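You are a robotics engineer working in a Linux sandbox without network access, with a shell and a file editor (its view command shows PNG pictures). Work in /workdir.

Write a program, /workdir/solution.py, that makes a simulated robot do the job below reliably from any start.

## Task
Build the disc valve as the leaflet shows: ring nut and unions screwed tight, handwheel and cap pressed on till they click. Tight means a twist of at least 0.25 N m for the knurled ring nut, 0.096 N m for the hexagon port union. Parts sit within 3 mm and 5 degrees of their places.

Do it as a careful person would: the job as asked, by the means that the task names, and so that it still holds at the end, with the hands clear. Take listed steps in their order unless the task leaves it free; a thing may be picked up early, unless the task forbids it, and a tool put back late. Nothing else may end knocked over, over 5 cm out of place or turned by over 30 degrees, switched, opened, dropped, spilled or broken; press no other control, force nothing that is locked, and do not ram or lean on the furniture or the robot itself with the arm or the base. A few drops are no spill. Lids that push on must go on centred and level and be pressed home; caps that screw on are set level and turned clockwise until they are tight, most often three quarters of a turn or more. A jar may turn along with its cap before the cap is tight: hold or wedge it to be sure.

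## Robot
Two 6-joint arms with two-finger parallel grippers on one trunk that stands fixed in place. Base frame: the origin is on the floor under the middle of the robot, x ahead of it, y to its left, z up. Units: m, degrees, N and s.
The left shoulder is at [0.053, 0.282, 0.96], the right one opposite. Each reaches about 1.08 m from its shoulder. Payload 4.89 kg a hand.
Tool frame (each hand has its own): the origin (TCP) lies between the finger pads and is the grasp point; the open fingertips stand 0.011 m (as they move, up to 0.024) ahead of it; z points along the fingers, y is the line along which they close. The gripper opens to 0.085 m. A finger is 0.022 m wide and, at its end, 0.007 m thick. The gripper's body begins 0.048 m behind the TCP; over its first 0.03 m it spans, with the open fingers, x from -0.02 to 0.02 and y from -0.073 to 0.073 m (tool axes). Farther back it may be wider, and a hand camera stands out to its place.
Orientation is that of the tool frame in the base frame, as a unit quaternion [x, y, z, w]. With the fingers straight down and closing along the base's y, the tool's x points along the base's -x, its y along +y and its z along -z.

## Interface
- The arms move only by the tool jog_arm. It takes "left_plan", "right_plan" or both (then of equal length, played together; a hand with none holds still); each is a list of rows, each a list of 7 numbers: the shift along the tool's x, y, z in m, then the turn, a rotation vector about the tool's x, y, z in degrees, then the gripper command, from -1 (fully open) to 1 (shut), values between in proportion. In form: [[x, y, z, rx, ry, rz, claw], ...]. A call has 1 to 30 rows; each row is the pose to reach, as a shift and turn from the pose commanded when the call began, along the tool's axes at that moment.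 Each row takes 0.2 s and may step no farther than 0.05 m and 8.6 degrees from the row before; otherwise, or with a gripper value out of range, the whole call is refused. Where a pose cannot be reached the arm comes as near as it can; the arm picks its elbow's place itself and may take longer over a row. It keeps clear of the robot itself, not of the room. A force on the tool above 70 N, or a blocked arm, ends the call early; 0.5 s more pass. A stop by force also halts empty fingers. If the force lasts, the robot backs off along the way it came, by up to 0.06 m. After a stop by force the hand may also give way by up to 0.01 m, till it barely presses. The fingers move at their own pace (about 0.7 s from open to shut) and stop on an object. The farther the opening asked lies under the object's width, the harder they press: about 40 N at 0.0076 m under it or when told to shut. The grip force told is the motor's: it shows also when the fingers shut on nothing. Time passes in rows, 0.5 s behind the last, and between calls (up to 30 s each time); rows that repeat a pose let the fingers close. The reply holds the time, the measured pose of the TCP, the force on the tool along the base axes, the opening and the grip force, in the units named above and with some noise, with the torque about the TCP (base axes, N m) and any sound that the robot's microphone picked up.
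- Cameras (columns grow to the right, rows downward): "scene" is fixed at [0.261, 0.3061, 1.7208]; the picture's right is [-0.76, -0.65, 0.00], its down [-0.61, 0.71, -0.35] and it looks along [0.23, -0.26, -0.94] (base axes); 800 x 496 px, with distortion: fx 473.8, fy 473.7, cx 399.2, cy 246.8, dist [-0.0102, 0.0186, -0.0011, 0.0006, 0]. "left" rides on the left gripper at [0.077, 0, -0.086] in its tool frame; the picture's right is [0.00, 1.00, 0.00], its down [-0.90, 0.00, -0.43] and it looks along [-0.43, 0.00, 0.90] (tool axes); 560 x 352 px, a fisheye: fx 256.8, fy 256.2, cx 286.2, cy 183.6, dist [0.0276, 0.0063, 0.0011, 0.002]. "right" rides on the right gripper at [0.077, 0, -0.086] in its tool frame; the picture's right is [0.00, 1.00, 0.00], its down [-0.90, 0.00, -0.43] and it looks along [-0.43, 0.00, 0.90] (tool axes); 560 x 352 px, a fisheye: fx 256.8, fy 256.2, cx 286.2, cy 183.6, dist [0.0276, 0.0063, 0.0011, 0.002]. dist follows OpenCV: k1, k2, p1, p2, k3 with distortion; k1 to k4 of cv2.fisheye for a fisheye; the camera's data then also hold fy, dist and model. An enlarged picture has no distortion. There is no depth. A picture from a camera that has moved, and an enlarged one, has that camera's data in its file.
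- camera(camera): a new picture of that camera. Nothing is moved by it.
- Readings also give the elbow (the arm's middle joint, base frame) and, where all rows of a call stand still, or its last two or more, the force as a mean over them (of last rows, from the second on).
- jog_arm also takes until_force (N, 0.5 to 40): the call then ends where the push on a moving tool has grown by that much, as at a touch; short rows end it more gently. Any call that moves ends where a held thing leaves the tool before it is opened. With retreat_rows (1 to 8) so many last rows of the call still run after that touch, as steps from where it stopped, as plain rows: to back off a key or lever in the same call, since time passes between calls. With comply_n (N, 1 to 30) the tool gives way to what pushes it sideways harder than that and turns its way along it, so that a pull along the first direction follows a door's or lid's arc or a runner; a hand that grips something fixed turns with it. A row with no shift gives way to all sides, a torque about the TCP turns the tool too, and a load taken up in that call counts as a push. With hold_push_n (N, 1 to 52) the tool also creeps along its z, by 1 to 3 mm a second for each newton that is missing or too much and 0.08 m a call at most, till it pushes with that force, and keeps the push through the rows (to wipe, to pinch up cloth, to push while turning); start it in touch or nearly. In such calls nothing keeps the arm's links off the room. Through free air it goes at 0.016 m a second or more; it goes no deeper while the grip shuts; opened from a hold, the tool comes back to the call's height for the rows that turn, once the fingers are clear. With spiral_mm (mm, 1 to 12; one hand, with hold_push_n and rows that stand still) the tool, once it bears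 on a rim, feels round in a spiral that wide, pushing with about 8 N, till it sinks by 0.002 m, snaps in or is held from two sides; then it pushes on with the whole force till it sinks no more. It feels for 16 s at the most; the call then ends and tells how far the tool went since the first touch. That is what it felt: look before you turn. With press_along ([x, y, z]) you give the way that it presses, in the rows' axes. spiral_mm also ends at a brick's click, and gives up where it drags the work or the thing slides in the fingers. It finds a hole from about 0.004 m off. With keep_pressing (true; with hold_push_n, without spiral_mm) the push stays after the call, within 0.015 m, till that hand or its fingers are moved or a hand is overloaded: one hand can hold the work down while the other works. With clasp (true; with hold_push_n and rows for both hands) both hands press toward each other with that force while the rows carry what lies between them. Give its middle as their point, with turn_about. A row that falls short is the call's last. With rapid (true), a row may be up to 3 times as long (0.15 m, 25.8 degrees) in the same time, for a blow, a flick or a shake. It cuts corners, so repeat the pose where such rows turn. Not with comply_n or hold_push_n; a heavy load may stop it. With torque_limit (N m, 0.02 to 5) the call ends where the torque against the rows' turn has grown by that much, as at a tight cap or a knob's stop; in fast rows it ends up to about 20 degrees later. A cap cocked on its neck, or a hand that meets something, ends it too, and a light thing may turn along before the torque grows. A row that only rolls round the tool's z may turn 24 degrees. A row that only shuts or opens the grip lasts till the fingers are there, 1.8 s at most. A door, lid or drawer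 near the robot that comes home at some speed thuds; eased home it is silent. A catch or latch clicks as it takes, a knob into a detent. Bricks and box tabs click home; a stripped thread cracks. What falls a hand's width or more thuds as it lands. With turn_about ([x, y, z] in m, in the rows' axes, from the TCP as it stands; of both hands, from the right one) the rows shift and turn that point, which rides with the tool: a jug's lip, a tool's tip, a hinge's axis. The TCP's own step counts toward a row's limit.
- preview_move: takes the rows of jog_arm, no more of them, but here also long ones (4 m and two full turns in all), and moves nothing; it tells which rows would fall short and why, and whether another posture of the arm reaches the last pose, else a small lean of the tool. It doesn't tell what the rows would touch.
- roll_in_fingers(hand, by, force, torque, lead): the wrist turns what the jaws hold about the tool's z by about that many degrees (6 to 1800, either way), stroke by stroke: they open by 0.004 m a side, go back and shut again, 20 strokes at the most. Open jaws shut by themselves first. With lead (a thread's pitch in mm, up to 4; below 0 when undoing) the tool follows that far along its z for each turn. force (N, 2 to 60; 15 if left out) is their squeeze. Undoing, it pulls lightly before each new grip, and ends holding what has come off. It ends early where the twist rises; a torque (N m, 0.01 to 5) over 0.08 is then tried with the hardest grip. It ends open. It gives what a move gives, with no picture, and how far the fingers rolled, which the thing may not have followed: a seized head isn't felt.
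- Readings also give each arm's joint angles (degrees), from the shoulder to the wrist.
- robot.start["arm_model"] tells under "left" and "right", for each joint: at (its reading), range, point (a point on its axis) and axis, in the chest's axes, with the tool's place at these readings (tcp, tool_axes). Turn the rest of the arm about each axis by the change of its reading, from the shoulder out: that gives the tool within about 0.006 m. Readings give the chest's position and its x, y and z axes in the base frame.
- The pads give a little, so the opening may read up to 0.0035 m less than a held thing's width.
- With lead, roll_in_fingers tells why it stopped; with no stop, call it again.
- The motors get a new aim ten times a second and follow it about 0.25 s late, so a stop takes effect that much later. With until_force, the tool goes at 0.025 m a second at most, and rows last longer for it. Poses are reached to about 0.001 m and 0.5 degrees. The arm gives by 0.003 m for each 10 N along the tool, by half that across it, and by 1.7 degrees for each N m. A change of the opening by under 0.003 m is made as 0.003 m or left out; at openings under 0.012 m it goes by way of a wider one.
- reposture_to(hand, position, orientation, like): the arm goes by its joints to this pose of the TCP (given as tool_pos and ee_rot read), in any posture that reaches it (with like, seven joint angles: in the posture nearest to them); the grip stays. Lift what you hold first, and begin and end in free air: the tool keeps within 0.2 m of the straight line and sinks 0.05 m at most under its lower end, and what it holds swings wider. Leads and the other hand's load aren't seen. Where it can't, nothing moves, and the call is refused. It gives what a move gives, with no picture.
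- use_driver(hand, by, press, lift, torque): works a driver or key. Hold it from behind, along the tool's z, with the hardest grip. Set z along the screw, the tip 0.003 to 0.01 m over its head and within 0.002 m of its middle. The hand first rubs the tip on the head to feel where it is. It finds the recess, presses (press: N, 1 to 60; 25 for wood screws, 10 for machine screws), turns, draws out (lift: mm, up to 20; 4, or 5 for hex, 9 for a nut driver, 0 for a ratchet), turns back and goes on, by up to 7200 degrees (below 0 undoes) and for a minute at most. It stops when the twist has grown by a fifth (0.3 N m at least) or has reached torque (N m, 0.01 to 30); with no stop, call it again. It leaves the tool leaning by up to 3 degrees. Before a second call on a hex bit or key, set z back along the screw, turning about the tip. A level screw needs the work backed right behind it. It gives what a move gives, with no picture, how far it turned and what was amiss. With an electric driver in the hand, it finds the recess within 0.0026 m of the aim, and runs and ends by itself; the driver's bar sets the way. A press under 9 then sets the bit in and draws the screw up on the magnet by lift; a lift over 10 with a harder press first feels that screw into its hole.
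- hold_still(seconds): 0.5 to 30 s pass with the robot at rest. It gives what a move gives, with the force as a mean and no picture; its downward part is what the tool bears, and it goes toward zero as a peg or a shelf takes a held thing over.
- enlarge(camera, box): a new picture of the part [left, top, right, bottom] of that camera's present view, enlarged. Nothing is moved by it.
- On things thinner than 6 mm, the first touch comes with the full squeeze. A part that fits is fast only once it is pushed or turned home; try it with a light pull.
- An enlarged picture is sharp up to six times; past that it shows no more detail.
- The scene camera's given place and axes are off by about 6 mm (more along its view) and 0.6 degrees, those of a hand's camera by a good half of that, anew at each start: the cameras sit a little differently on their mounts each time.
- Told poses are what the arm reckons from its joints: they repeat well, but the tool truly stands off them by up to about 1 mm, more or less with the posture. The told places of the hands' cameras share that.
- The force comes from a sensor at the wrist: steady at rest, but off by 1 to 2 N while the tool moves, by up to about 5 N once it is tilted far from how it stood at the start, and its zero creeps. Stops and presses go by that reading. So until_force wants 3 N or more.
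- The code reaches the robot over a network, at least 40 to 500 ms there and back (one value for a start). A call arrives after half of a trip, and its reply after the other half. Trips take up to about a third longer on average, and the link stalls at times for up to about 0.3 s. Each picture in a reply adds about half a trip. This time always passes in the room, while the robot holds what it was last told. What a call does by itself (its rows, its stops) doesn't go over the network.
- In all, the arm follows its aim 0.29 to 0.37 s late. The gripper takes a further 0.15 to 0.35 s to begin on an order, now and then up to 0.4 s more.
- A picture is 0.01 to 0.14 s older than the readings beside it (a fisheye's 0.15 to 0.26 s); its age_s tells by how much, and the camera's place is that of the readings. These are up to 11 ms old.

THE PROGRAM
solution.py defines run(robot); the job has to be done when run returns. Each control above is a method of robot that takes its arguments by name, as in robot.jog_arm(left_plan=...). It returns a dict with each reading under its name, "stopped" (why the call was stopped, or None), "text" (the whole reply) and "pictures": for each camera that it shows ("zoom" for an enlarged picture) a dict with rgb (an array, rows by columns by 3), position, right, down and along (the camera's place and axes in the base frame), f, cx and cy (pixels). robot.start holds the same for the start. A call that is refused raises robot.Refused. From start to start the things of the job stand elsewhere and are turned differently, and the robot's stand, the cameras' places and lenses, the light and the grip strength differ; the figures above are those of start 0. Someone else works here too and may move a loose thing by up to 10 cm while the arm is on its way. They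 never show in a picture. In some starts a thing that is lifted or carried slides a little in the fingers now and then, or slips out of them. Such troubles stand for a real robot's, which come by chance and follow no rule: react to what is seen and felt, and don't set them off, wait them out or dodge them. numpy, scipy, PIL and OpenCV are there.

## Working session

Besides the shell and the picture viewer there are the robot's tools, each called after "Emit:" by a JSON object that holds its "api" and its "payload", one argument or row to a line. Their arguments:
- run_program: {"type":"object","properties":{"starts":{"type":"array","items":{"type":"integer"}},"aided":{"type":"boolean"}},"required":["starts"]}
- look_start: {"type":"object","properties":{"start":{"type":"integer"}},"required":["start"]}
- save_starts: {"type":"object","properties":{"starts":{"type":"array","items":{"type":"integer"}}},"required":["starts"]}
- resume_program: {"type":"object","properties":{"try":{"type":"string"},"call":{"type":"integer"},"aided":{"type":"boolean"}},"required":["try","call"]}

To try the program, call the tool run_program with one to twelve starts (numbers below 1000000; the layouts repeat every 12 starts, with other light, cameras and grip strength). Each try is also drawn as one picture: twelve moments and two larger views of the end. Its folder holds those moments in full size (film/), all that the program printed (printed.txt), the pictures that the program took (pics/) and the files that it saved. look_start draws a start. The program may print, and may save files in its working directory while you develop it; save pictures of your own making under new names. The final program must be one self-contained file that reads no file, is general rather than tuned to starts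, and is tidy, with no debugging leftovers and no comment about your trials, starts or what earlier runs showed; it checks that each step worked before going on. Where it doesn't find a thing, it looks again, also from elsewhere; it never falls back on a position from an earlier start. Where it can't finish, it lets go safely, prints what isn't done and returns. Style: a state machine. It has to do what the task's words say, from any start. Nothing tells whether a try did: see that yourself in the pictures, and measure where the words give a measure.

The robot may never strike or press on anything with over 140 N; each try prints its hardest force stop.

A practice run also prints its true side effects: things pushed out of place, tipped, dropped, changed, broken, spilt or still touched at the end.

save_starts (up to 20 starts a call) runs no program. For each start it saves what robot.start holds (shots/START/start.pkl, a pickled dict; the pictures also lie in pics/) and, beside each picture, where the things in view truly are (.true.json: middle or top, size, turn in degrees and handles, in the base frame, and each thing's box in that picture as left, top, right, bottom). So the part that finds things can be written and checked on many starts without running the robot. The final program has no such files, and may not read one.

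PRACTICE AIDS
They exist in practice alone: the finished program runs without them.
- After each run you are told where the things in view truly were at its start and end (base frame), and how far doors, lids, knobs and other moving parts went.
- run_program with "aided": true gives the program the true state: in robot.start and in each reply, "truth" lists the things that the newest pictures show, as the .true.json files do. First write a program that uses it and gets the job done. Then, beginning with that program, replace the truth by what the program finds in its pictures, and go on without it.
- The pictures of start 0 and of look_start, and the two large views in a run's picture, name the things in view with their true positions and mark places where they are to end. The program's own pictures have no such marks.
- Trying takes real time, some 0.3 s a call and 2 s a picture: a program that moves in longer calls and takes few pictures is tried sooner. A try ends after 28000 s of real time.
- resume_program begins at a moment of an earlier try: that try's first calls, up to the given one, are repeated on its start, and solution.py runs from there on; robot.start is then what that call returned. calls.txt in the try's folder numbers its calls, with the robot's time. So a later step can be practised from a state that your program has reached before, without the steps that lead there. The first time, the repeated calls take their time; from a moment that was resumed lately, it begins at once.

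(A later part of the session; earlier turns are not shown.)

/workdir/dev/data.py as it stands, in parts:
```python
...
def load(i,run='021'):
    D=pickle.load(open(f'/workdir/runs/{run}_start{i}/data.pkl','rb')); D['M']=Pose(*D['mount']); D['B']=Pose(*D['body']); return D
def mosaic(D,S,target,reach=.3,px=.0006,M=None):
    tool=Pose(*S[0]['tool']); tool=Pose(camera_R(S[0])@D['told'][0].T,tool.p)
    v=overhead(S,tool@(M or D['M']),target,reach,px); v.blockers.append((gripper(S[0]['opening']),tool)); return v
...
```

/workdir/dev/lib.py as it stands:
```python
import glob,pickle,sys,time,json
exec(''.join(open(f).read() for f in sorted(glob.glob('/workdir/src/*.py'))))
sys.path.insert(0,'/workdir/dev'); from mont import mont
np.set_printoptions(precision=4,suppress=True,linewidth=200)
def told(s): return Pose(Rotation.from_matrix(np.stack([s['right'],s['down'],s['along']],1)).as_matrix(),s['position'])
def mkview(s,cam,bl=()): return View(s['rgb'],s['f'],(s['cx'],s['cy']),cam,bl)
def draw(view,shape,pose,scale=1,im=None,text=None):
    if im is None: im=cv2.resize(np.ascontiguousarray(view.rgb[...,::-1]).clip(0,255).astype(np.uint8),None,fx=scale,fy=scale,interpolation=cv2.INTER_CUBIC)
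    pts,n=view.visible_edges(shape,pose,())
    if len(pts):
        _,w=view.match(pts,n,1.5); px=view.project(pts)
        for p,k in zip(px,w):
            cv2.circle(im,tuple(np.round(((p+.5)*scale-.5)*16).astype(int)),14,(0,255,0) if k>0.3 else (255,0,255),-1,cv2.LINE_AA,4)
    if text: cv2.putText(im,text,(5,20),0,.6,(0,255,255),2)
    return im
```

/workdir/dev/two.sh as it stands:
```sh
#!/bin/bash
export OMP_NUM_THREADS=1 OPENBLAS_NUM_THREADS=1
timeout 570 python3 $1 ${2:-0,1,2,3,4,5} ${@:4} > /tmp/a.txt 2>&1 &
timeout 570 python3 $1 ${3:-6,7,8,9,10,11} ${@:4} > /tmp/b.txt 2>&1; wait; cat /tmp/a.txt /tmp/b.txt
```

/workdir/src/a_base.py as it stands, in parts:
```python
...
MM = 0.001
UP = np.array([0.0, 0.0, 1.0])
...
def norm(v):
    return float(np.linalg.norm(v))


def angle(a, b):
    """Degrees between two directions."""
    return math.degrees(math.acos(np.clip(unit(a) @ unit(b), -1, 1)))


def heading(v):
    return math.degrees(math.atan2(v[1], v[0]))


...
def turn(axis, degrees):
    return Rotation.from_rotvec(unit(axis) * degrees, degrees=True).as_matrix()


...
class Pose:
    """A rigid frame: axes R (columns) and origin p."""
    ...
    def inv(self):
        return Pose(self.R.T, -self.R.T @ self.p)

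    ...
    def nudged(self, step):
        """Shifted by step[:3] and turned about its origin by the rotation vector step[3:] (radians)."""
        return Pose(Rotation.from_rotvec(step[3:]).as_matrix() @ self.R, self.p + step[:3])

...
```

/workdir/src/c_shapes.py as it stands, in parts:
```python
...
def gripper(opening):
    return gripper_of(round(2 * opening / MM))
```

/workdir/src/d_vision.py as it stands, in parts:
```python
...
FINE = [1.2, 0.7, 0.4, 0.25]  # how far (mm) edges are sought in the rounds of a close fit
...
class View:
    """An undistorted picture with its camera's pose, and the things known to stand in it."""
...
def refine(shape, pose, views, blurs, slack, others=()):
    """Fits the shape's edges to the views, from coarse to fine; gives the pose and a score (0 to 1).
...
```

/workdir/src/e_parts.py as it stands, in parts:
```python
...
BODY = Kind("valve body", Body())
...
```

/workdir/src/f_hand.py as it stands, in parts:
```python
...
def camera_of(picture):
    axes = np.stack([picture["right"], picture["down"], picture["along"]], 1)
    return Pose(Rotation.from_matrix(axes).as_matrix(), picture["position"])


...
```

```bash
cd /workdir && cat > dev/c3.py <<'EOF'
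exec(open('/workdir/dev/data.py').read())
marks=np.array([[-60, 0, 24], [60, 0, 24], [0, 25, 24], [0, -25, 24]]) * MM
def solve(mount,S,F,withE):
    thing=S[0][0]@mount@S[0][1]; thing=Pose(turn(UP,heading(thing.R[:,0])),thing.p)
    def parts(x):
        E=Rotation.from_rotvec([x[9],x[10],0]).as_matrix()
        if withE: return mount.nudged(x[:6]),thing.nudged(np.r_[x[6:9],0,0,x[11]]),E
        return mount.nudged(x[:6]),thing.nudged(x[6:]),np.eye(3)
    def misses(x):
        M,T,E=parts(x); g=[((Pose(E@t.R,t.p)@M@s)@marks-T@marks).ravel() for t,s in S]
        return np.concatenate(g+[.05*x[:3],.03*x[3:6]])/MM
    a=optimize.least_squares(misses,np.zeros(12),loss='soft_l1',f_scale=.3,x_scale=MM); M,T,E=parts(a.x)
    far=[]
    for t,s in F:
        C=Pose(E@t.R,t.p)@M; d=C.R@(s@marks).mean(0); q=C.p+d*((T@marks).mean(0)[2]-C.p[2])/d[2]; far.append((q-(T@marks).mean(0))[:2]*1000)
    return 'rms %.2f far %.1f %.1f gap %.1f z %.1f E %.2f'%(np.sqrt(np.mean(a.fun**2)),norm(far[0]),norm(far[1]),norm(far[0]-far[1]),T.p[2]*1000,angle(E@UP,UP))
for i in map(int,sys.argv[1].split(',')):
    D=load(i); B=D['B']; told_m=Pose(*D['told']); S=[];S2=[];F=[];F2=[]
    for p in D['cal']:
        tool=Pose(camera_of(p).R@told_m.R.T,p['tool'][1])
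        v=View(p['rgb'],p['f'],(p['cx'],p['cy']),tool@D['M'],[(gripper(.085),tool)])
        Q,sc=refine(BODY.shape,B,[v],[2]+FINE,[20,20,20,3,3,3]); S.append((tool,v.camera.inv@Q)); S2.append((camera_of(p)@told_m.inv,v.camera.inv@Q))
    for Sv in D['survey']:
        p=Sv[1]; tool=Pose(camera_of(p).R@told_m.R.T,p['tool'][1])
        v=mosaic(D,Sv[1:],B.p,.15); Q,sc=refine(BODY.shape,Pose(turn(UP,heading(B.R[:,0])),B.p),[v],[3,2,1,.6],[20,20,.1,.02,.02,3]); s=(tool@D['M']).inv@Q
        F.append((tool,s)); F2.append((camera_of(p)@told_m.inv,s))
    # is tool_pos - camera position rigid + const?
    P=D['cal']+[Sv[1] for Sv in D['survey']]+[c[2] for c in D['close']]
    A=np.vstack([np.hstack([camera_of(p).R,np.eye(3)]) for p in P]); y=np.concatenate([p['tool'][1]-np.array(p['position']) for p in P])
    x=np.linalg.lstsq(A,y,rcond=None)[0]; r=(y-A@x).reshape(-1,3)*1000
    print(i,'const',np.round(x[3:]*1000,2),'resid',np.round(r.std(0),2),np.round(np.abs(r).max(),2))
    print('   tool:',solve(told_m,S,F,0),'|E',solve(told_m,S,F,1)); print('   cam: ',solve(told_m,S2,F2,0),'|E',solve(told_m,S2,F2,1))
EOF
dev/two.sh dev/c3.py
```

```text
0 const [ 0.1   0.78 -0.17] resid [0.18 0.12 0.15] 0.38
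   tool: rms 0.16 far 0.7 1.1 gap 0.8 z 740.0 E 0.00 |E rms 0.16 far 0.5 0.6 gap 1.0 z 740.0 E 0.15
   cam:  rms 0.16 far 0.9 0.8 gap 0.4 z 740.2 E 0.00 |E rms 0.15 far 0.7 0.4 gap 0.7 z 740.2 E 0.22
1 const [-0.63  0.54 -0.57] resid [0.23 0.16 0.18] 0.77
   tool: rms 0.11 far 0.2 0.5 gap 0.5 z 739.5 E 0.00 |E rms 0.11 far 0.3 0.4 gap 0.4 z 739.5 E 0.03
   cam:  rms 0.14 far 0.3 0.7 gap 0.8 z 740.0 E 0.00 |E rms 0.14 far 0.8 0.4 gap 0.5 z 740.0 E 0.17
2 const [-0.45 -0.54  0.05] resid [0.17 0.1  0.2 ] 0.38
   tool: rms 0.11 far 0.5 0.5 gap 0.6 z 739.4 E 0.00 |E rms 0.11 far 1.1 1.2 gap 0.4 z 739.4 E 0.15
   cam:  rms 0.17 far 0.8 0.6 gap 0.9 z 739.2 E 0.00 |E rms 0.17 far 0.9 0.1 gap 1.0 z 739.2 E 0.09
3 const [-0.41 -0.38 -0.04] resid [0.17 0.2  0.11] 0.4
   tool: rms 0.11 far 0.4 0.7 gap 0.5 z 740.2 E 0.00 |E rms 0.10 far 0.6 0.9 gap 0.6 z 740.2 E 0.19
   cam:  rms 0.10 far 0.9 0.9 gap 1.0 z 739.9 E 0.00 |E rms 0.10 far 0.6 0.8 gap 0.9 z 739.9 E 0.06
4 const [ 0.05  0.71 -0.38] resid [0.11 0.18 0.22] 0.44
   tool: rms 0.20 far 1.0 0.3 gap 0.7 z 740.0 E 0.00 |E rms 0.19 far 0.1 1.0 gap 1.0 z 740.1 E 0.22
   cam:  rms 0.22 far 0.7 0.5 gap 0.2 z 740.3 E 0.00 |E rms 0.20 far 0.7 1.5 gap 0.9 z 740.2 E 0.39
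5 const [-0.57 -0.39 -0.32] resid [0.1  0.16 0.14] 0.33
   tool: rms 0.14 far 0.8 0.5 gap 0.6 z 740.1 E 0.00 |E rms 0.13 far 0.4 1.0 gap 0.7 z 740.1 E 0.16
   cam:  rms 0.13 far 0.8 0.4 gap 0.5 z 740.5 E 0.00 |E rms 0.12 far 1.1 0.8 gap 1.1 z 740.5 E 0.18
6 const [ 0.58 -0.11  0.  ] resid [0.14 0.07 0.15] 0.35
   tool: rms 0.10 far 0.5 0.2 gap 0.7 z 740.5 E 0.00 |E rms 0.10 far 0.5 0.8 gap 0.7 z 740.5 E 0.12
   cam:  rms 0.14 far 0.4 0.1 gap 0.5 z 740.5 E 0.00 |E rms 0.13 far 0.6 0.7 gap 0.8 z 740.5 E 0.16
7 const [ 0.35 -0.7  -0.04] resid [0.1  0.13 0.13] 0.32
   tool: rms 0.13 far 0.5 0.2 gap 0.7 z 739.5 E 0.00 |E rms 0.13 far 1.1 0.8 gap 0.6 z 739.6 E 0.21
   cam:  rms 0.16 far 0.5 0.4 gap 0.8 z 739.4 E 0.00 |E rms 0.16 far 0.9 0.5 gap 0.4 z 739.4 E 0.17
8 const [-0.05  0.07 -1.04] resid [0.13 0.16 0.19] 0.32
   tool: rms 0.08 far 0.7 0.3 gap 0.6 z 739.8 E 0.00 |E rms 0.08 far 0.9 1.0 gap 0.5 z 739.8 E 0.18
   cam:  rms 0.10 far 0.9 0.2 gap 0.8 z 740.8 E 0.00 |E rms 0.10 far 0.8 0.7 gap 0.7 z 740.8 E 0.14
9 const [0.15 0.57 0.02] resid [0.15 0.09 0.13] 0.29
   tool: rms 0.11 far 0.3 0.4 gap 0.2 z 740.6 E 0.00 |E rms 0.11 far 0.3 0.2 gap 0.1 z 740.6 E 0.08
   cam:  rms 0.13 far 0.4 0.6 gap 0.4 z 740.5 E 0.00 |E rms 0.12 far 0.8 0.7 gap 0.1 z 740.5 E 0.14
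10 const [ 0.29 -0.58 -0.39] resid [0.12 0.14 0.16] 0.32
   tool: rms 0.08 far 0.6 0.6 gap 0.3 z 740.1 E 0.00 |E rms 0.08 far 0.2 0.5 gap 0.3 z 740.1 E 0.16
   cam:  rms 0.11 far 0.6 0.5 gap 0.0 z 740.6 E 0.00 |E rms 0.11 far 0.4 0.3 gap 0.1 z 740.6 E 0.15
11 const [-0.32 -0.42 -0.19] resid [0.14 0.14 0.15] 0.36
   tool: rms 0.13 far 1.1 0.5 gap 0.7 z 739.9 E 0.00 |E rms 0.13 far 0.7 0.2 gap 0.7 z 739.9 E 0.08
   cam:  rms 0.09 far 0.9 0.3 gap 0.6 z 740.3 E 0.00 |E rms 0.08 far 0.7 0.8 gap 0.5 z 740.3 E 0.21
```

```bash
cd /workdir && wc -l src/*.py dev/*.py && cat dev/mk.sh
```

```text
   122 src/a_base.py
    78 src/b_kin.py
   291 src/c_shapes.py
   300 src/d_vision.py
    76 src/e_parts.py
   168 src/f_hand.py
   198 src/g_bench.py
   284 src/h_plan.py
   413 src/i_job.py
    15 dev/c1.py
    16 dev/c2.py
    32 dev/c3.py
    34 dev/data.py
    25 dev/e1.py
    38 dev/e2.py
    52 dev/e3.py
     6 dev/g1.py
    11 dev/g2.py
    11 dev/g3.py
    14 dev/g4.py
    24 dev/g5.py
    36 dev/g6.py
    41 dev/g7.py
    16 dev/g8.py
   107 dev/geo.py
    50 dev/h0.py
   125 dev/hook.py
    15 dev/lib.py
    57 dev/lib0.py
    12 dev/mont.py
    73 dev/old_vision.py
    35 dev/p1.py
     6 dev/p2.py
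    23 dev/s1.py
    15 dev/s10.py
    14 dev/s11.py
    18 dev/s12.py
    15 dev/s13.py
    16 dev/s2.py
    15 dev/s3.py
    10 dev/s4.py
    22 dev/s5.py
    14 dev/s6.py
    12 dev/s7.py
    16 dev/s8.py
     7 dev/s9.py
    18 dev/summ.py
     9 dev/t1.py
    17 dev/t2.py
     4 dev/t3.py
    32 dev/t4.py
    21 dev/t5.py
     7 dev/v1.py
    17 dev/v2.py
    11 dev/v3.py
    77 dev/x0.py
    12 dev/x1.py
    25 dev/x2.py
    49 dev/x3.py
  3277 total
#!/bin/sh
# mk.sh            -> dev build with hooks ; mk.sh final ; mk.sh RUN CALL -> resume build
cd /workdir
if [ "$1" = final ]; then cat src/*.py > solution.py; else cat src/*.py dev/hook.py > solution.py; fi
if [ -n "$2" ]; then echo "RESUME=('$1',$2)" >> solution.py; fi
python3 -m py_compile solution.py && wc -l solution.py
```

```bash
cd /workdir && cat src/i_job.py
```

```text
# ---------------------------------------------------------------- the job

class Job:
    """The state machine. A state does one thing, checks that it worked, and returns the next state."""

    MOST_VISITS = 16  # to one state within one step of the leaflet

    def __init__(self, robot):
        self.robot = robot
        self.hands = [Hand(robot, "left"), Hand(robot, "right")]
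        self.hand = self.bench = self.planner = None
        self.calibrated = False
        self.todo = list(STEPS)
        self.visits = collections.Counter()
        self.searches = 0  # surveys since the part was last seen
        self.part = self.grasp = None
        self.rest = None  # where the held part is set down
        self.chances = 0  # how often it is still offered to the valve before that
        self.secured = False  # whether it has been felt to be tight or heard to click

    def run(self, state):
        while state:
            self.visits[state.__name__] += 1
            if self.visits[state.__name__] > self.MOST_VISITS:
                state = self.give_up
            try:
                state = state()
            except (Trouble, self.robot.Refused) as trouble:
                print(f"{state.__name__}: {trouble}")
                state = self.recover if state != self.give_up else None

    # ------------------------------------------------------------ helpers

    @property
    def kind(self):
        return self.todo[0][0]

    def site(self, height=0.0):
        """The point on the axis of the part's place, so many mm above the bench."""
        return self.bench.body.pose @ [self.todo[0][1], 0, height * MM]

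    @property
    def height(self):
        """How high (mm) the foot of the part on the valve was last seen."""
        return self.part.pose.p[2] / MM

    def across_body(self):
        """The yaw nearest the present one at which the camera has the body side on."""
        return self.hand.yaw + wrap(heading(self.bench.body.pose.R[:, 1]) - self.hand.yaw, 180)

    def holds(self):
        return self.hand.load and abs(self.hand.opening - self.grasp.width + 1.5 * MM) < 4 * MM

    def go(self, goal):
        arrived = self.hand.play(self.planner.route(goal))
        require(self.holds() or not self.hand.load, f"the {self.kind.name} has left the fingers")
        require(arrived, "the hand was stopped on its way")

    def look_at_body(self):
        """Measures the body's pose anew; tells whether it was about where expected."""
        bench, hand = self.bench, self.hand
        if bench.follow_body(hand.view(bench.body.pose @ (24 * MM * UP), 0.076)):
            return True
        centre = bench.body.pose.p
        bench.take_stock([hand.map_view(centre, 0.19, 0.7 * MM)], centre, 0.13, [BODY])
        require(bench.body.pose, "the valve body is not where it was")
        return False

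    def look_in_hand(self):
        """Measures how the part sits in the fingers, where it may have slid."""
        hand, shape = self.hand, self.kind.shape
        middle = hand.held @ shape.middle
        view = hand.view(hand.pose @ middle, shape.size + 12 * MM)
        view.camera, view.blockers = hand.mount, [(gripper(hand.opening + 1 * MM), Pose())]
        slack = [1.5, 0.3, 1, 0.5, 2, 5]
        spun = [hand.held @ Pose(turn(UP, spin)) for spin in np.arange(0, shape.period or 1, 15)]
        held, score = best_fit(shape, spun, [view], FINE, slack)
        if score < self.kind.sure + 0.2 or held.gap(hand.held)[0] > 1 * MM:
            slid = [held.turned(turn([0, 1, 0], pitch), middle).shifted([x * MM, 0, z * MM])
                    for x, z, pitch in itertools.product((0, -4, 4), (0, 4, 9), (0, -12, 12))]
            held, score = best_fit(shape, slid, [view], [2.5] + FINE, [3, 0.3, 3, 0.5, 8, 8])
        hand.held = held
        return score > self.kind.sure

    def look_at_part(self, low, high):
        """Seeks the part on the valve, with its foot between these heights (mm)."""
        shape = self.kind.shape
        view = self.hand.view(self.site((low + high) / 2) + shape.middle, shape.size + (8 + (high - low) / 2) * MM)
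        return self.bench.follow_part(self.part, view, self.todo[0][1], np.arange(low, high + 1, 2))

    def touch_top(self, opening):
        """Sets the fingertips on top of the part."""
        hand, top = self.hand, self.site(self.height) + (self.kind.shape.height + tip_reach(opening)) * UP
        tool = self.planner.upright(top, self.across_body() + np.array([0, 180, 90, 270]), opening,
                                    self.bench.body, *self.bench.fitted)
        hand.grip(opening)
        self.go(tool.shifted(8 * MM * UP))
        hand.tare()
        touched = hand.feel_towards(tool.shifted(-4 * MM * UP), 4)
        require(touched and abs(hand.pose.p[2] - top[2]) < 3 * MM, f"the top of the {self.kind.name} was not felt")

    def twist_until(self, torque, enough, step, **options):
        """Turns clockwise in small steps until the twist has reached the torque, or stays above enough."""
        twists = []
        for _ in range(round(50 / step)):
            require(self.hand.play(self.hand.rolls(step, step) * 4, **options), "the hand was stopped in turning")
            twists = twists[-3:] + [self.hand.twist]
            if len(twists) > 1 and min(twists[-2:]) > torque or len(twists) > 3 and min(twists) > enough:
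                return True
        return False

    # ------------------------------------------------------------ states

    def find_body(self):
        """Looks down on each blue patch of the scene, then all along the bench, until the body shows."""
        first = self.robot.start
        ground = np.mean([first[hand.side + "_tool_pos"] for hand in self.hands], axis=0) - 0.3 * UP
        for hand in self.hands:
            require(hand.glide(hand.pose.at_height(max(hand.pose.p[2], ground[2] + 0.4))), "a hand cannot rise")
        scene = self.robot.camera(camera="scene")["pictures"]["scene"]
        spots = blue_spots(overhead([scene], camera_of(scene), ground, 0.7, 3 * MM), ground[2] + 24 * MM)
        for spot in spots + [ground + [x, y, 0] for x in (-0.08, 0.17) for y in (0, -0.35, 0.35)]:
            spot = np.array([*spot[:2], ground[2]])
            hand, idle = sorted(self.hands, key=lambda hand: norm(spot - hand.linkage.points[0]))
            tool = hand.lookout(spot, heading(spot - hand.linkage.points[0]) + 40 * (self.visits["find_body"] - 1))
            if hand.linkage.solve([tool])[1][0] < 4:
                continue
            require(idle.park() and hand.glide(tool, 40 * MM, 2), "a hand was stopped on its way")
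            view = hand.map_view(spot, 0.4, 1.5 * MM)
            body, score = seek_body(view, ground[2])
            if score > BODY.sure + 0.05:
                self.hand, self.bench = hand, Bench(body)
                self.bench.take_stock([view], body.p, 0.36, FIXTURES)
                self.planner = Planner(hand, idle, self.bench)
                return self.calibrate
        raise Trouble("the valve body is not in sight")

    def calibrate(self):
        """Finds how the camera sits on the hand, from views of the body from several sides."""
        hand, bench, sightings = self.hand, self.bench, []
        body, yaw = bench.body, hand.yaw + wrap(self.across_body() - hand.yaw, 90)
        for change, lean in ((0, 0), (0, 22), (0, -25), (105, 0), (-105, 0)):
            self.go(self.planner.viewpoint(body.middle, lean, 0.22, yaw + change, body))
            view = hand.view(body.middle, 0.085)
            pose, score = refine(body.shape, body.pose, [view], [4, 3, 2] + FINE, [20, 20, 20, 3, 3, 3])
            require(score > BODY.sure, "the valve body is not where it was")
            sightings.append((hand.pose, view.camera.inv @ pose))
        marks = np.array([[-60, 0, 24], [60, 0, 24], [0, 25, 24], [0, -25, 24]]) * MM
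        mount, pose, error = solve_mount(hand.told_mount, sightings, marks)
        require(error < 0.4, "the views of the valve body disagree")
        hand.mount, bench.top, self.calibrated = mount, pose.p[2], True
        body.pose = Pose(turn(UP, heading(pose.R[:, 0])), pose.p)
        return self.survey

    def survey(self):
        """Maps the bench from two lookouts; while that finds nothing, from ever other ones."""
        bench, hand, searches = self.bench, self.hand, self.searches
        self.searches += 1
        centre = np.array([*np.mean(bench.footholds, axis=0), bench.top]) + 0.12 * (searches > 1) * level(137 * searches)
        yaw = heading(centre - hand.linkage.points[0]) - 45 + 50 * searches
        views = []
        for change, aside in ((0, -0.08), (90, 0.08)):
            self.go(self.planner.lookout(centre, yaw + change, aside))
            views.append(hand.map_view(centre, 0.32, 0.65 * MM))
        if searches % 3 == 2:
            bench.decoys.clear()
        bench.take_stock(views, centre, 0.32, FIXTURES)
        bench.take_stock(views, centre, 0.32, SMALL_THINGS, [kind for kind, _ in self.todo],
                         SUPPORTS if searches else BOARDS)
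        return self.choose

    def choose(self):
        """Decides what the present step needs next."""
        bench = self.bench
        if not self.todo:
            return self.finish
        if not bench.body.pose:
            return self.survey
        if self.hand.load:
            return self.place if self.chances else self.set_down
        if self.part in bench.fitted:
            return self.check
        found = [thing for thing in bench.loose if thing.kind is self.kind and thing.pose]
        if found and self.part not in found:
            self.part = max(found, key=lambda thing: thing.score)
        return self.inspect if found else self.survey

    def inspect(self):
        """Measures the part from two sides and plans how to take it."""
        hand, part, views = self.hand, self.part, []
        for lean in (-22, 8):
            self.go(self.planner.viewpoint(part.middle, lean, 0.19, hand.yaw, part))
            views.append(hand.map_view(part.middle, 0.055, 0.22 * MM))
        pose, score = self.bench.close_fit(part, views, 25 * MM)
        if score < part.kind.sure + 0.1:
            self.bench.decoys.append((part.kind, part.pose))
            part.pose = None
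            raise Trouble(f"the {part.kind.name} is not where it was")
        off_centre = norm(pose @ part.shape.middle - part.middle) > 15 * MM
        part.pose, self.searches = pose, 0
        if off_centre:
            return self.inspect
        self.grasp, rest = self.planner.plan(part, self.site())
        self.rest, self.chances = (rest, 0) if rest else (pose, 3)
        return self.pick

    def pick(self):
        """Takes the part, after a last look that it has not been moved."""
        hand, part, grasp, others = self.hand, self.part, self.grasp, self.bench.solids(self.part)
        hand.grip(grasp.opening)
        self.go(grasp.hover)
        view = hand.view(part.middle, part.shape.size + 10 * MM)
        pose, score = refine(part.shape, part.pose, [view], FINE, [0.4, 0.4, 0.2, 0.3, 0.3, 1], others)
        shown = len(view.visible_edges(part.shape, part.pose, others)[0]) > 40
        if shown and (score < part.kind.sure or pose.gap(part.pose)[0] > 2 * MM):
            return self.inspect
        hand.feel_towards(grasp.tool, 6)
        require(hand.pose.gap(grasp.tool)[0] < 2 * MM, f"the fingers met something above the {part.kind.name}")
        hand.load, hand.held = part.shape, hand.pose.inv @ part.pose
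        hand.grip(0)
        require(self.holds(), f"the fingers did not shut on the {part.kind.name}")
        self.bench.move(part)
        return self.choose

    def set_down(self):
        """Leaves the held part where it can be taken in a better way."""
        hand, shape, planner = self.hand, self.kind.shape, self.planner
        tool = self.rest @ hand.held.inv
        self.go(tool.shifted(25 * MM * UP))
        if self.look_in_hand():
            corrected = hand.carrying(self.rest, tool.R)
            if planner.is_free([corrected], self.bench.solids(), -1 * MM):
                tool = corrected
        require(hand.glide(tool.shifted(12 * MM * UP), 5 * MM), "the hand was stopped on its way")
        hand.feel_towards(tool.shifted(-2 * MM * UP), 4)
        require(self.holds(), f"the {self.kind.name} has left the fingers")
        pose = hand.pose @ hand.held
        if angle(pose.z, UP) < 30:
            pose = Pose(turn_onto(pose.z, UP) @ pose.R, [*pose.p[:2], (pose @ shape.skin)[:, 2].min()])
        hand.let_go(self.grasp.width + 12 * MM)
        hand.rise(40 * MM)
        self.bench.move(self.part, self.bench.loose, pose)
        return self.inspect

    def place(self):
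        """Lines the held part up over its place and lowers it there."""
        hand, kind, planner = self.hand, self.kind, self.planner
        self.chances -= 1
        yaw, stroke = self.across_body(), 0
        if kind.pitch:
            yaw, stroke = planner.sweep(self.site(kind.home) + hand.held.p[2] * UP, self.grasp.width)
        fitting = lambda: planner.fitting(kind, self.site(), hand.held, self.grasp.width, yaw)
        for _ in range(4):
            require(tool := fitting(), f"the {kind.name} cannot be fitted as it is held")
            self.go(tool.shifted((kind.entry + 12) * MM * UP))
            if not self.look_in_hand():
                return self.choose
            if self.look_at_body() and fitting() and np.less(tool.gap(fitting()), (4 * MM, 4)).all():
                break
        else:
            raise Trouble(f"the {kind.name} does not stay lined up")
        tool = fitting()
        require(hand.glide(tool.shifted((kind.entry + 3) * MM * UP), 5 * MM, 1), "the hand was stopped on its way")
        beyond = 0 if kind in (SEAT, BEARING) else 2
        hand.feel_towards(tool.shifted((kind.let_go - beyond) * MM * UP), 6)
        require(self.holds(), f"the {kind.name} has left the fingers")
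        if hand.pose.p[2] - tool.p[2] > (kind.let_go + 1.5) * MM:
            print(f"place: the {kind.name} does not go in")
            hand.glide(tool.shifted((kind.entry + 12) * MM * UP), 8 * MM)
            return self.choose
        if kind.pitch:
            stroke -= abs(wrap(hand.yaw - yaw))
            hand.play([hand.pose.turned(turn(UP, -degrees), hand.pose @ hand.held.p)
                       for degrees in np.arange(8, stroke + 9, 8)[:-1]] or [hand.pose], hold_push_n=4, torque_limit=0.1)
        self.leave_on_valve(kind.home if kind in (SEAT, BEARING) else kind.let_go)
        hand.rise(12 * MM)
        return self.check

    def leave_on_valve(self, height):
        self.hand.let_go(self.grasp.width + (5.5 if self.kind is UNION else 9) * MM)
        self.bench.move(self.part, self.bench.fitted, Pose(None, [self.todo[0][1], 0, height * MM]))
        self.secured = False

    def check(self):
        """Looks how the part sits on the valve, and decides whether the step is done."""
        bench, kind = self.bench, self.kind
        self.go(self.planner.viewpoint(self.site(kind.home) + kind.shape.middle, 0, 0.18 + kind.shape.height / 2,
                                       self.across_body(), bench.body, *bench.fitted))
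        if not self.look_at_body():
            return self.check
        if not (self.look_at_part(kind.home - 1, kind.home + 6) or self.look_at_part(kind.home + 7, kind.entry + 2)):
            bench.move(self.part, bench.loose, bench.body.pose @ self.part.pose)
            return self.inspect
        above = self.height - kind.home
        if kind.pitch:
            done, remedy = self.secured and above < 2, self.screw if above < 7 else None
        elif kind in (HANDWHEEL, CAP):
            done, remedy = above < 1.5 and (self.secured or self.visits["press"] > 1), self.press
        else:
            done, remedy = above < 1.5 and angle(self.part.pose.z, UP) < 4, self.press if kind.press else None
        if done:
            self.todo.pop(0)
            self.visits.clear()
            self.part = None
            return self.choose
        if remedy and self.visits["check"] % 4:
            return remedy
        bench.move(self.part, bench.loose, bench.body.pose @ self.part.pose)
        return self.inspect

    def screw(self):
        """Runs the part down its thread, stroke by stroke, until it stalls on its seat."""
        hand, kind = self.hand, self.kind
        width, tips = kind.hold[0] * MM, kind.hold[1] * MM + tip_reach(kind.hold[0] * MM)
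        opening, idle_strokes = width + (5.5 if kind is UNION else 10) * MM, 0
        yaw, stroke = self.planner.sweep(self.site(kind.home) + tips * UP, opening)
        grasp = lambda: Pose(tool_axes(yaw), self.site(self.height) + tips * UP)
        hand.grip(opening)
        self.go(grasp().shifted(12 * MM * UP))
        while idle_strokes < 3:
            before = self.height
            require(hand.glide(grasp().shifted(8 * MM * UP), 5 * MM) and not hand.feel_towards(grasp(), 8),
                    f"the fingers met something above the {kind.name}")
            hand.grip(0)
            require(abs(hand.opening - width) < 4 * MM, f"the fingers did not shut on the {kind.name}")
            last = (before - kind.home) / kind.pitch * 360 < stroke + 120
            stalled = not hand.play(hand.rolls(stroke, 7 if last else 15), hold_push_n=4, torque_limit=0.09)
            hand.grip(opening)
            hand.rise(13 * MM)
            back = hand.rolls(20 - (yaw - hand.yaw + 20) % 360, 22)
            require(hand.play(back + back[-1:] * 2), "the hand was stopped in turning")
            if not (self.look_at_body() and self.look_at_part(before - 2, before)):
                return self.check
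            sank = before - self.height > 0.3 * kind.pitch * stroke / 360
            if self.height < kind.home + 1 and (stalled or not sank):
                return self.tighten
            idle_strokes += not sank
        return self.check

    def tighten(self):
        """Gives the seated part its full twist, measured at the wrist."""
        hand, bench = self.hand, self.bench
        if self.kind is NUT:
            self.touch_top(37 * MM)
            hand.bear_down(45)
            self.secured = self.twist_until(0.42, 0.34, 3, hold_push_n=45)
        else:
            corner = heading((bench.body.pose @ self.part.pose).R[:, 0])
            yaws = sorted(corner + np.arange(0, 360, 60),
                          key=lambda yaw: abs(wrap(yaw - 10 - heading(bench.body.pose.R[:, 0]), 180)))
            tool = self.planner.upright(self.site(26) + tip_reach(17 * MM) * UP, yaws, 24 * MM, self.part)
            hand.grip(24 * MM)
            self.go(tool.shifted(24 * MM * UP))
            hand.tare()
            require(not hand.feel_towards(tool, 8), "the fingers met something above the hexagon")
            hand.grip(0)
            require(abs(hand.opening - 17.5 * MM) < 3 * MM, "the fingers did not shut on the hexagon")
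            self.secured = self.twist_until(0.14, 0.115, 2)
            hand.grip(24 * MM)
        hand.back_off()
        return self.check

    def press(self):
        """Pushes the part home with the fingertips, harder at each try."""
        hand, (opening, force) = self.hand, self.kind.press
        clicks = hand.clicks
        self.touch_top(opening * MM)
        hand.bear_down(min(force * (0.8 + 0.2 * self.visits["press"]), 45))
        hand.back_off()
        self.secured = self.secured or hand.clicks > clicks
        return self.check

    def recover(self):
        """Gets the hand clear after trouble, and finds out what has become of the part."""
        hand, bench = self.hand, self.bench
        if not self.calibrated:
            return self.find_body
        hand.rest()
        if hand.load and not self.holds():
            over_site = bench.body.pose and norm((hand.pose @ hand.held.p - self.site())[:2]) < 6 * MM
            if over_site:
                self.leave_on_valve(self.kind.let_go)
            else:
                hand.let_go(hand.opening + 6 * MM)
                bench.move(self.part, bench.loose)
        elif not hand.load and hand.claw == 1:
            hand.grip(hand.opening + 6 * MM)
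        hand.back_off()
        hand.rise(30 * MM)
        return self.survey

    def finish(self):
        self.hand.glide(self.hand.pose.at_height(self.bench.top + 0.25))
        print("The valve is built.")

    def give_up(self):
        """Lets go of the part on the bench, clears the hand and tells what is left to do."""
        print("Not done:", ", ".join(kind.name for kind, _ in self.todo))
        hand = self.hand
        if hand and hand.load:
            tool = self.rest @ hand.held.inv
            self.go(tool.shifted(25 * MM * UP))
            hand.feel_towards(tool.shifted(-5 * MM * UP), 4)
        if hand:
            hand.let_go(hand.opening + 8 * MM)
            hand.glide(hand.pose.at_height(max(hand.pose.p[2], self.bench.top + 0.25)))


def run(robot):
    job = Job(robot)
    job.run(job.find_body)
```

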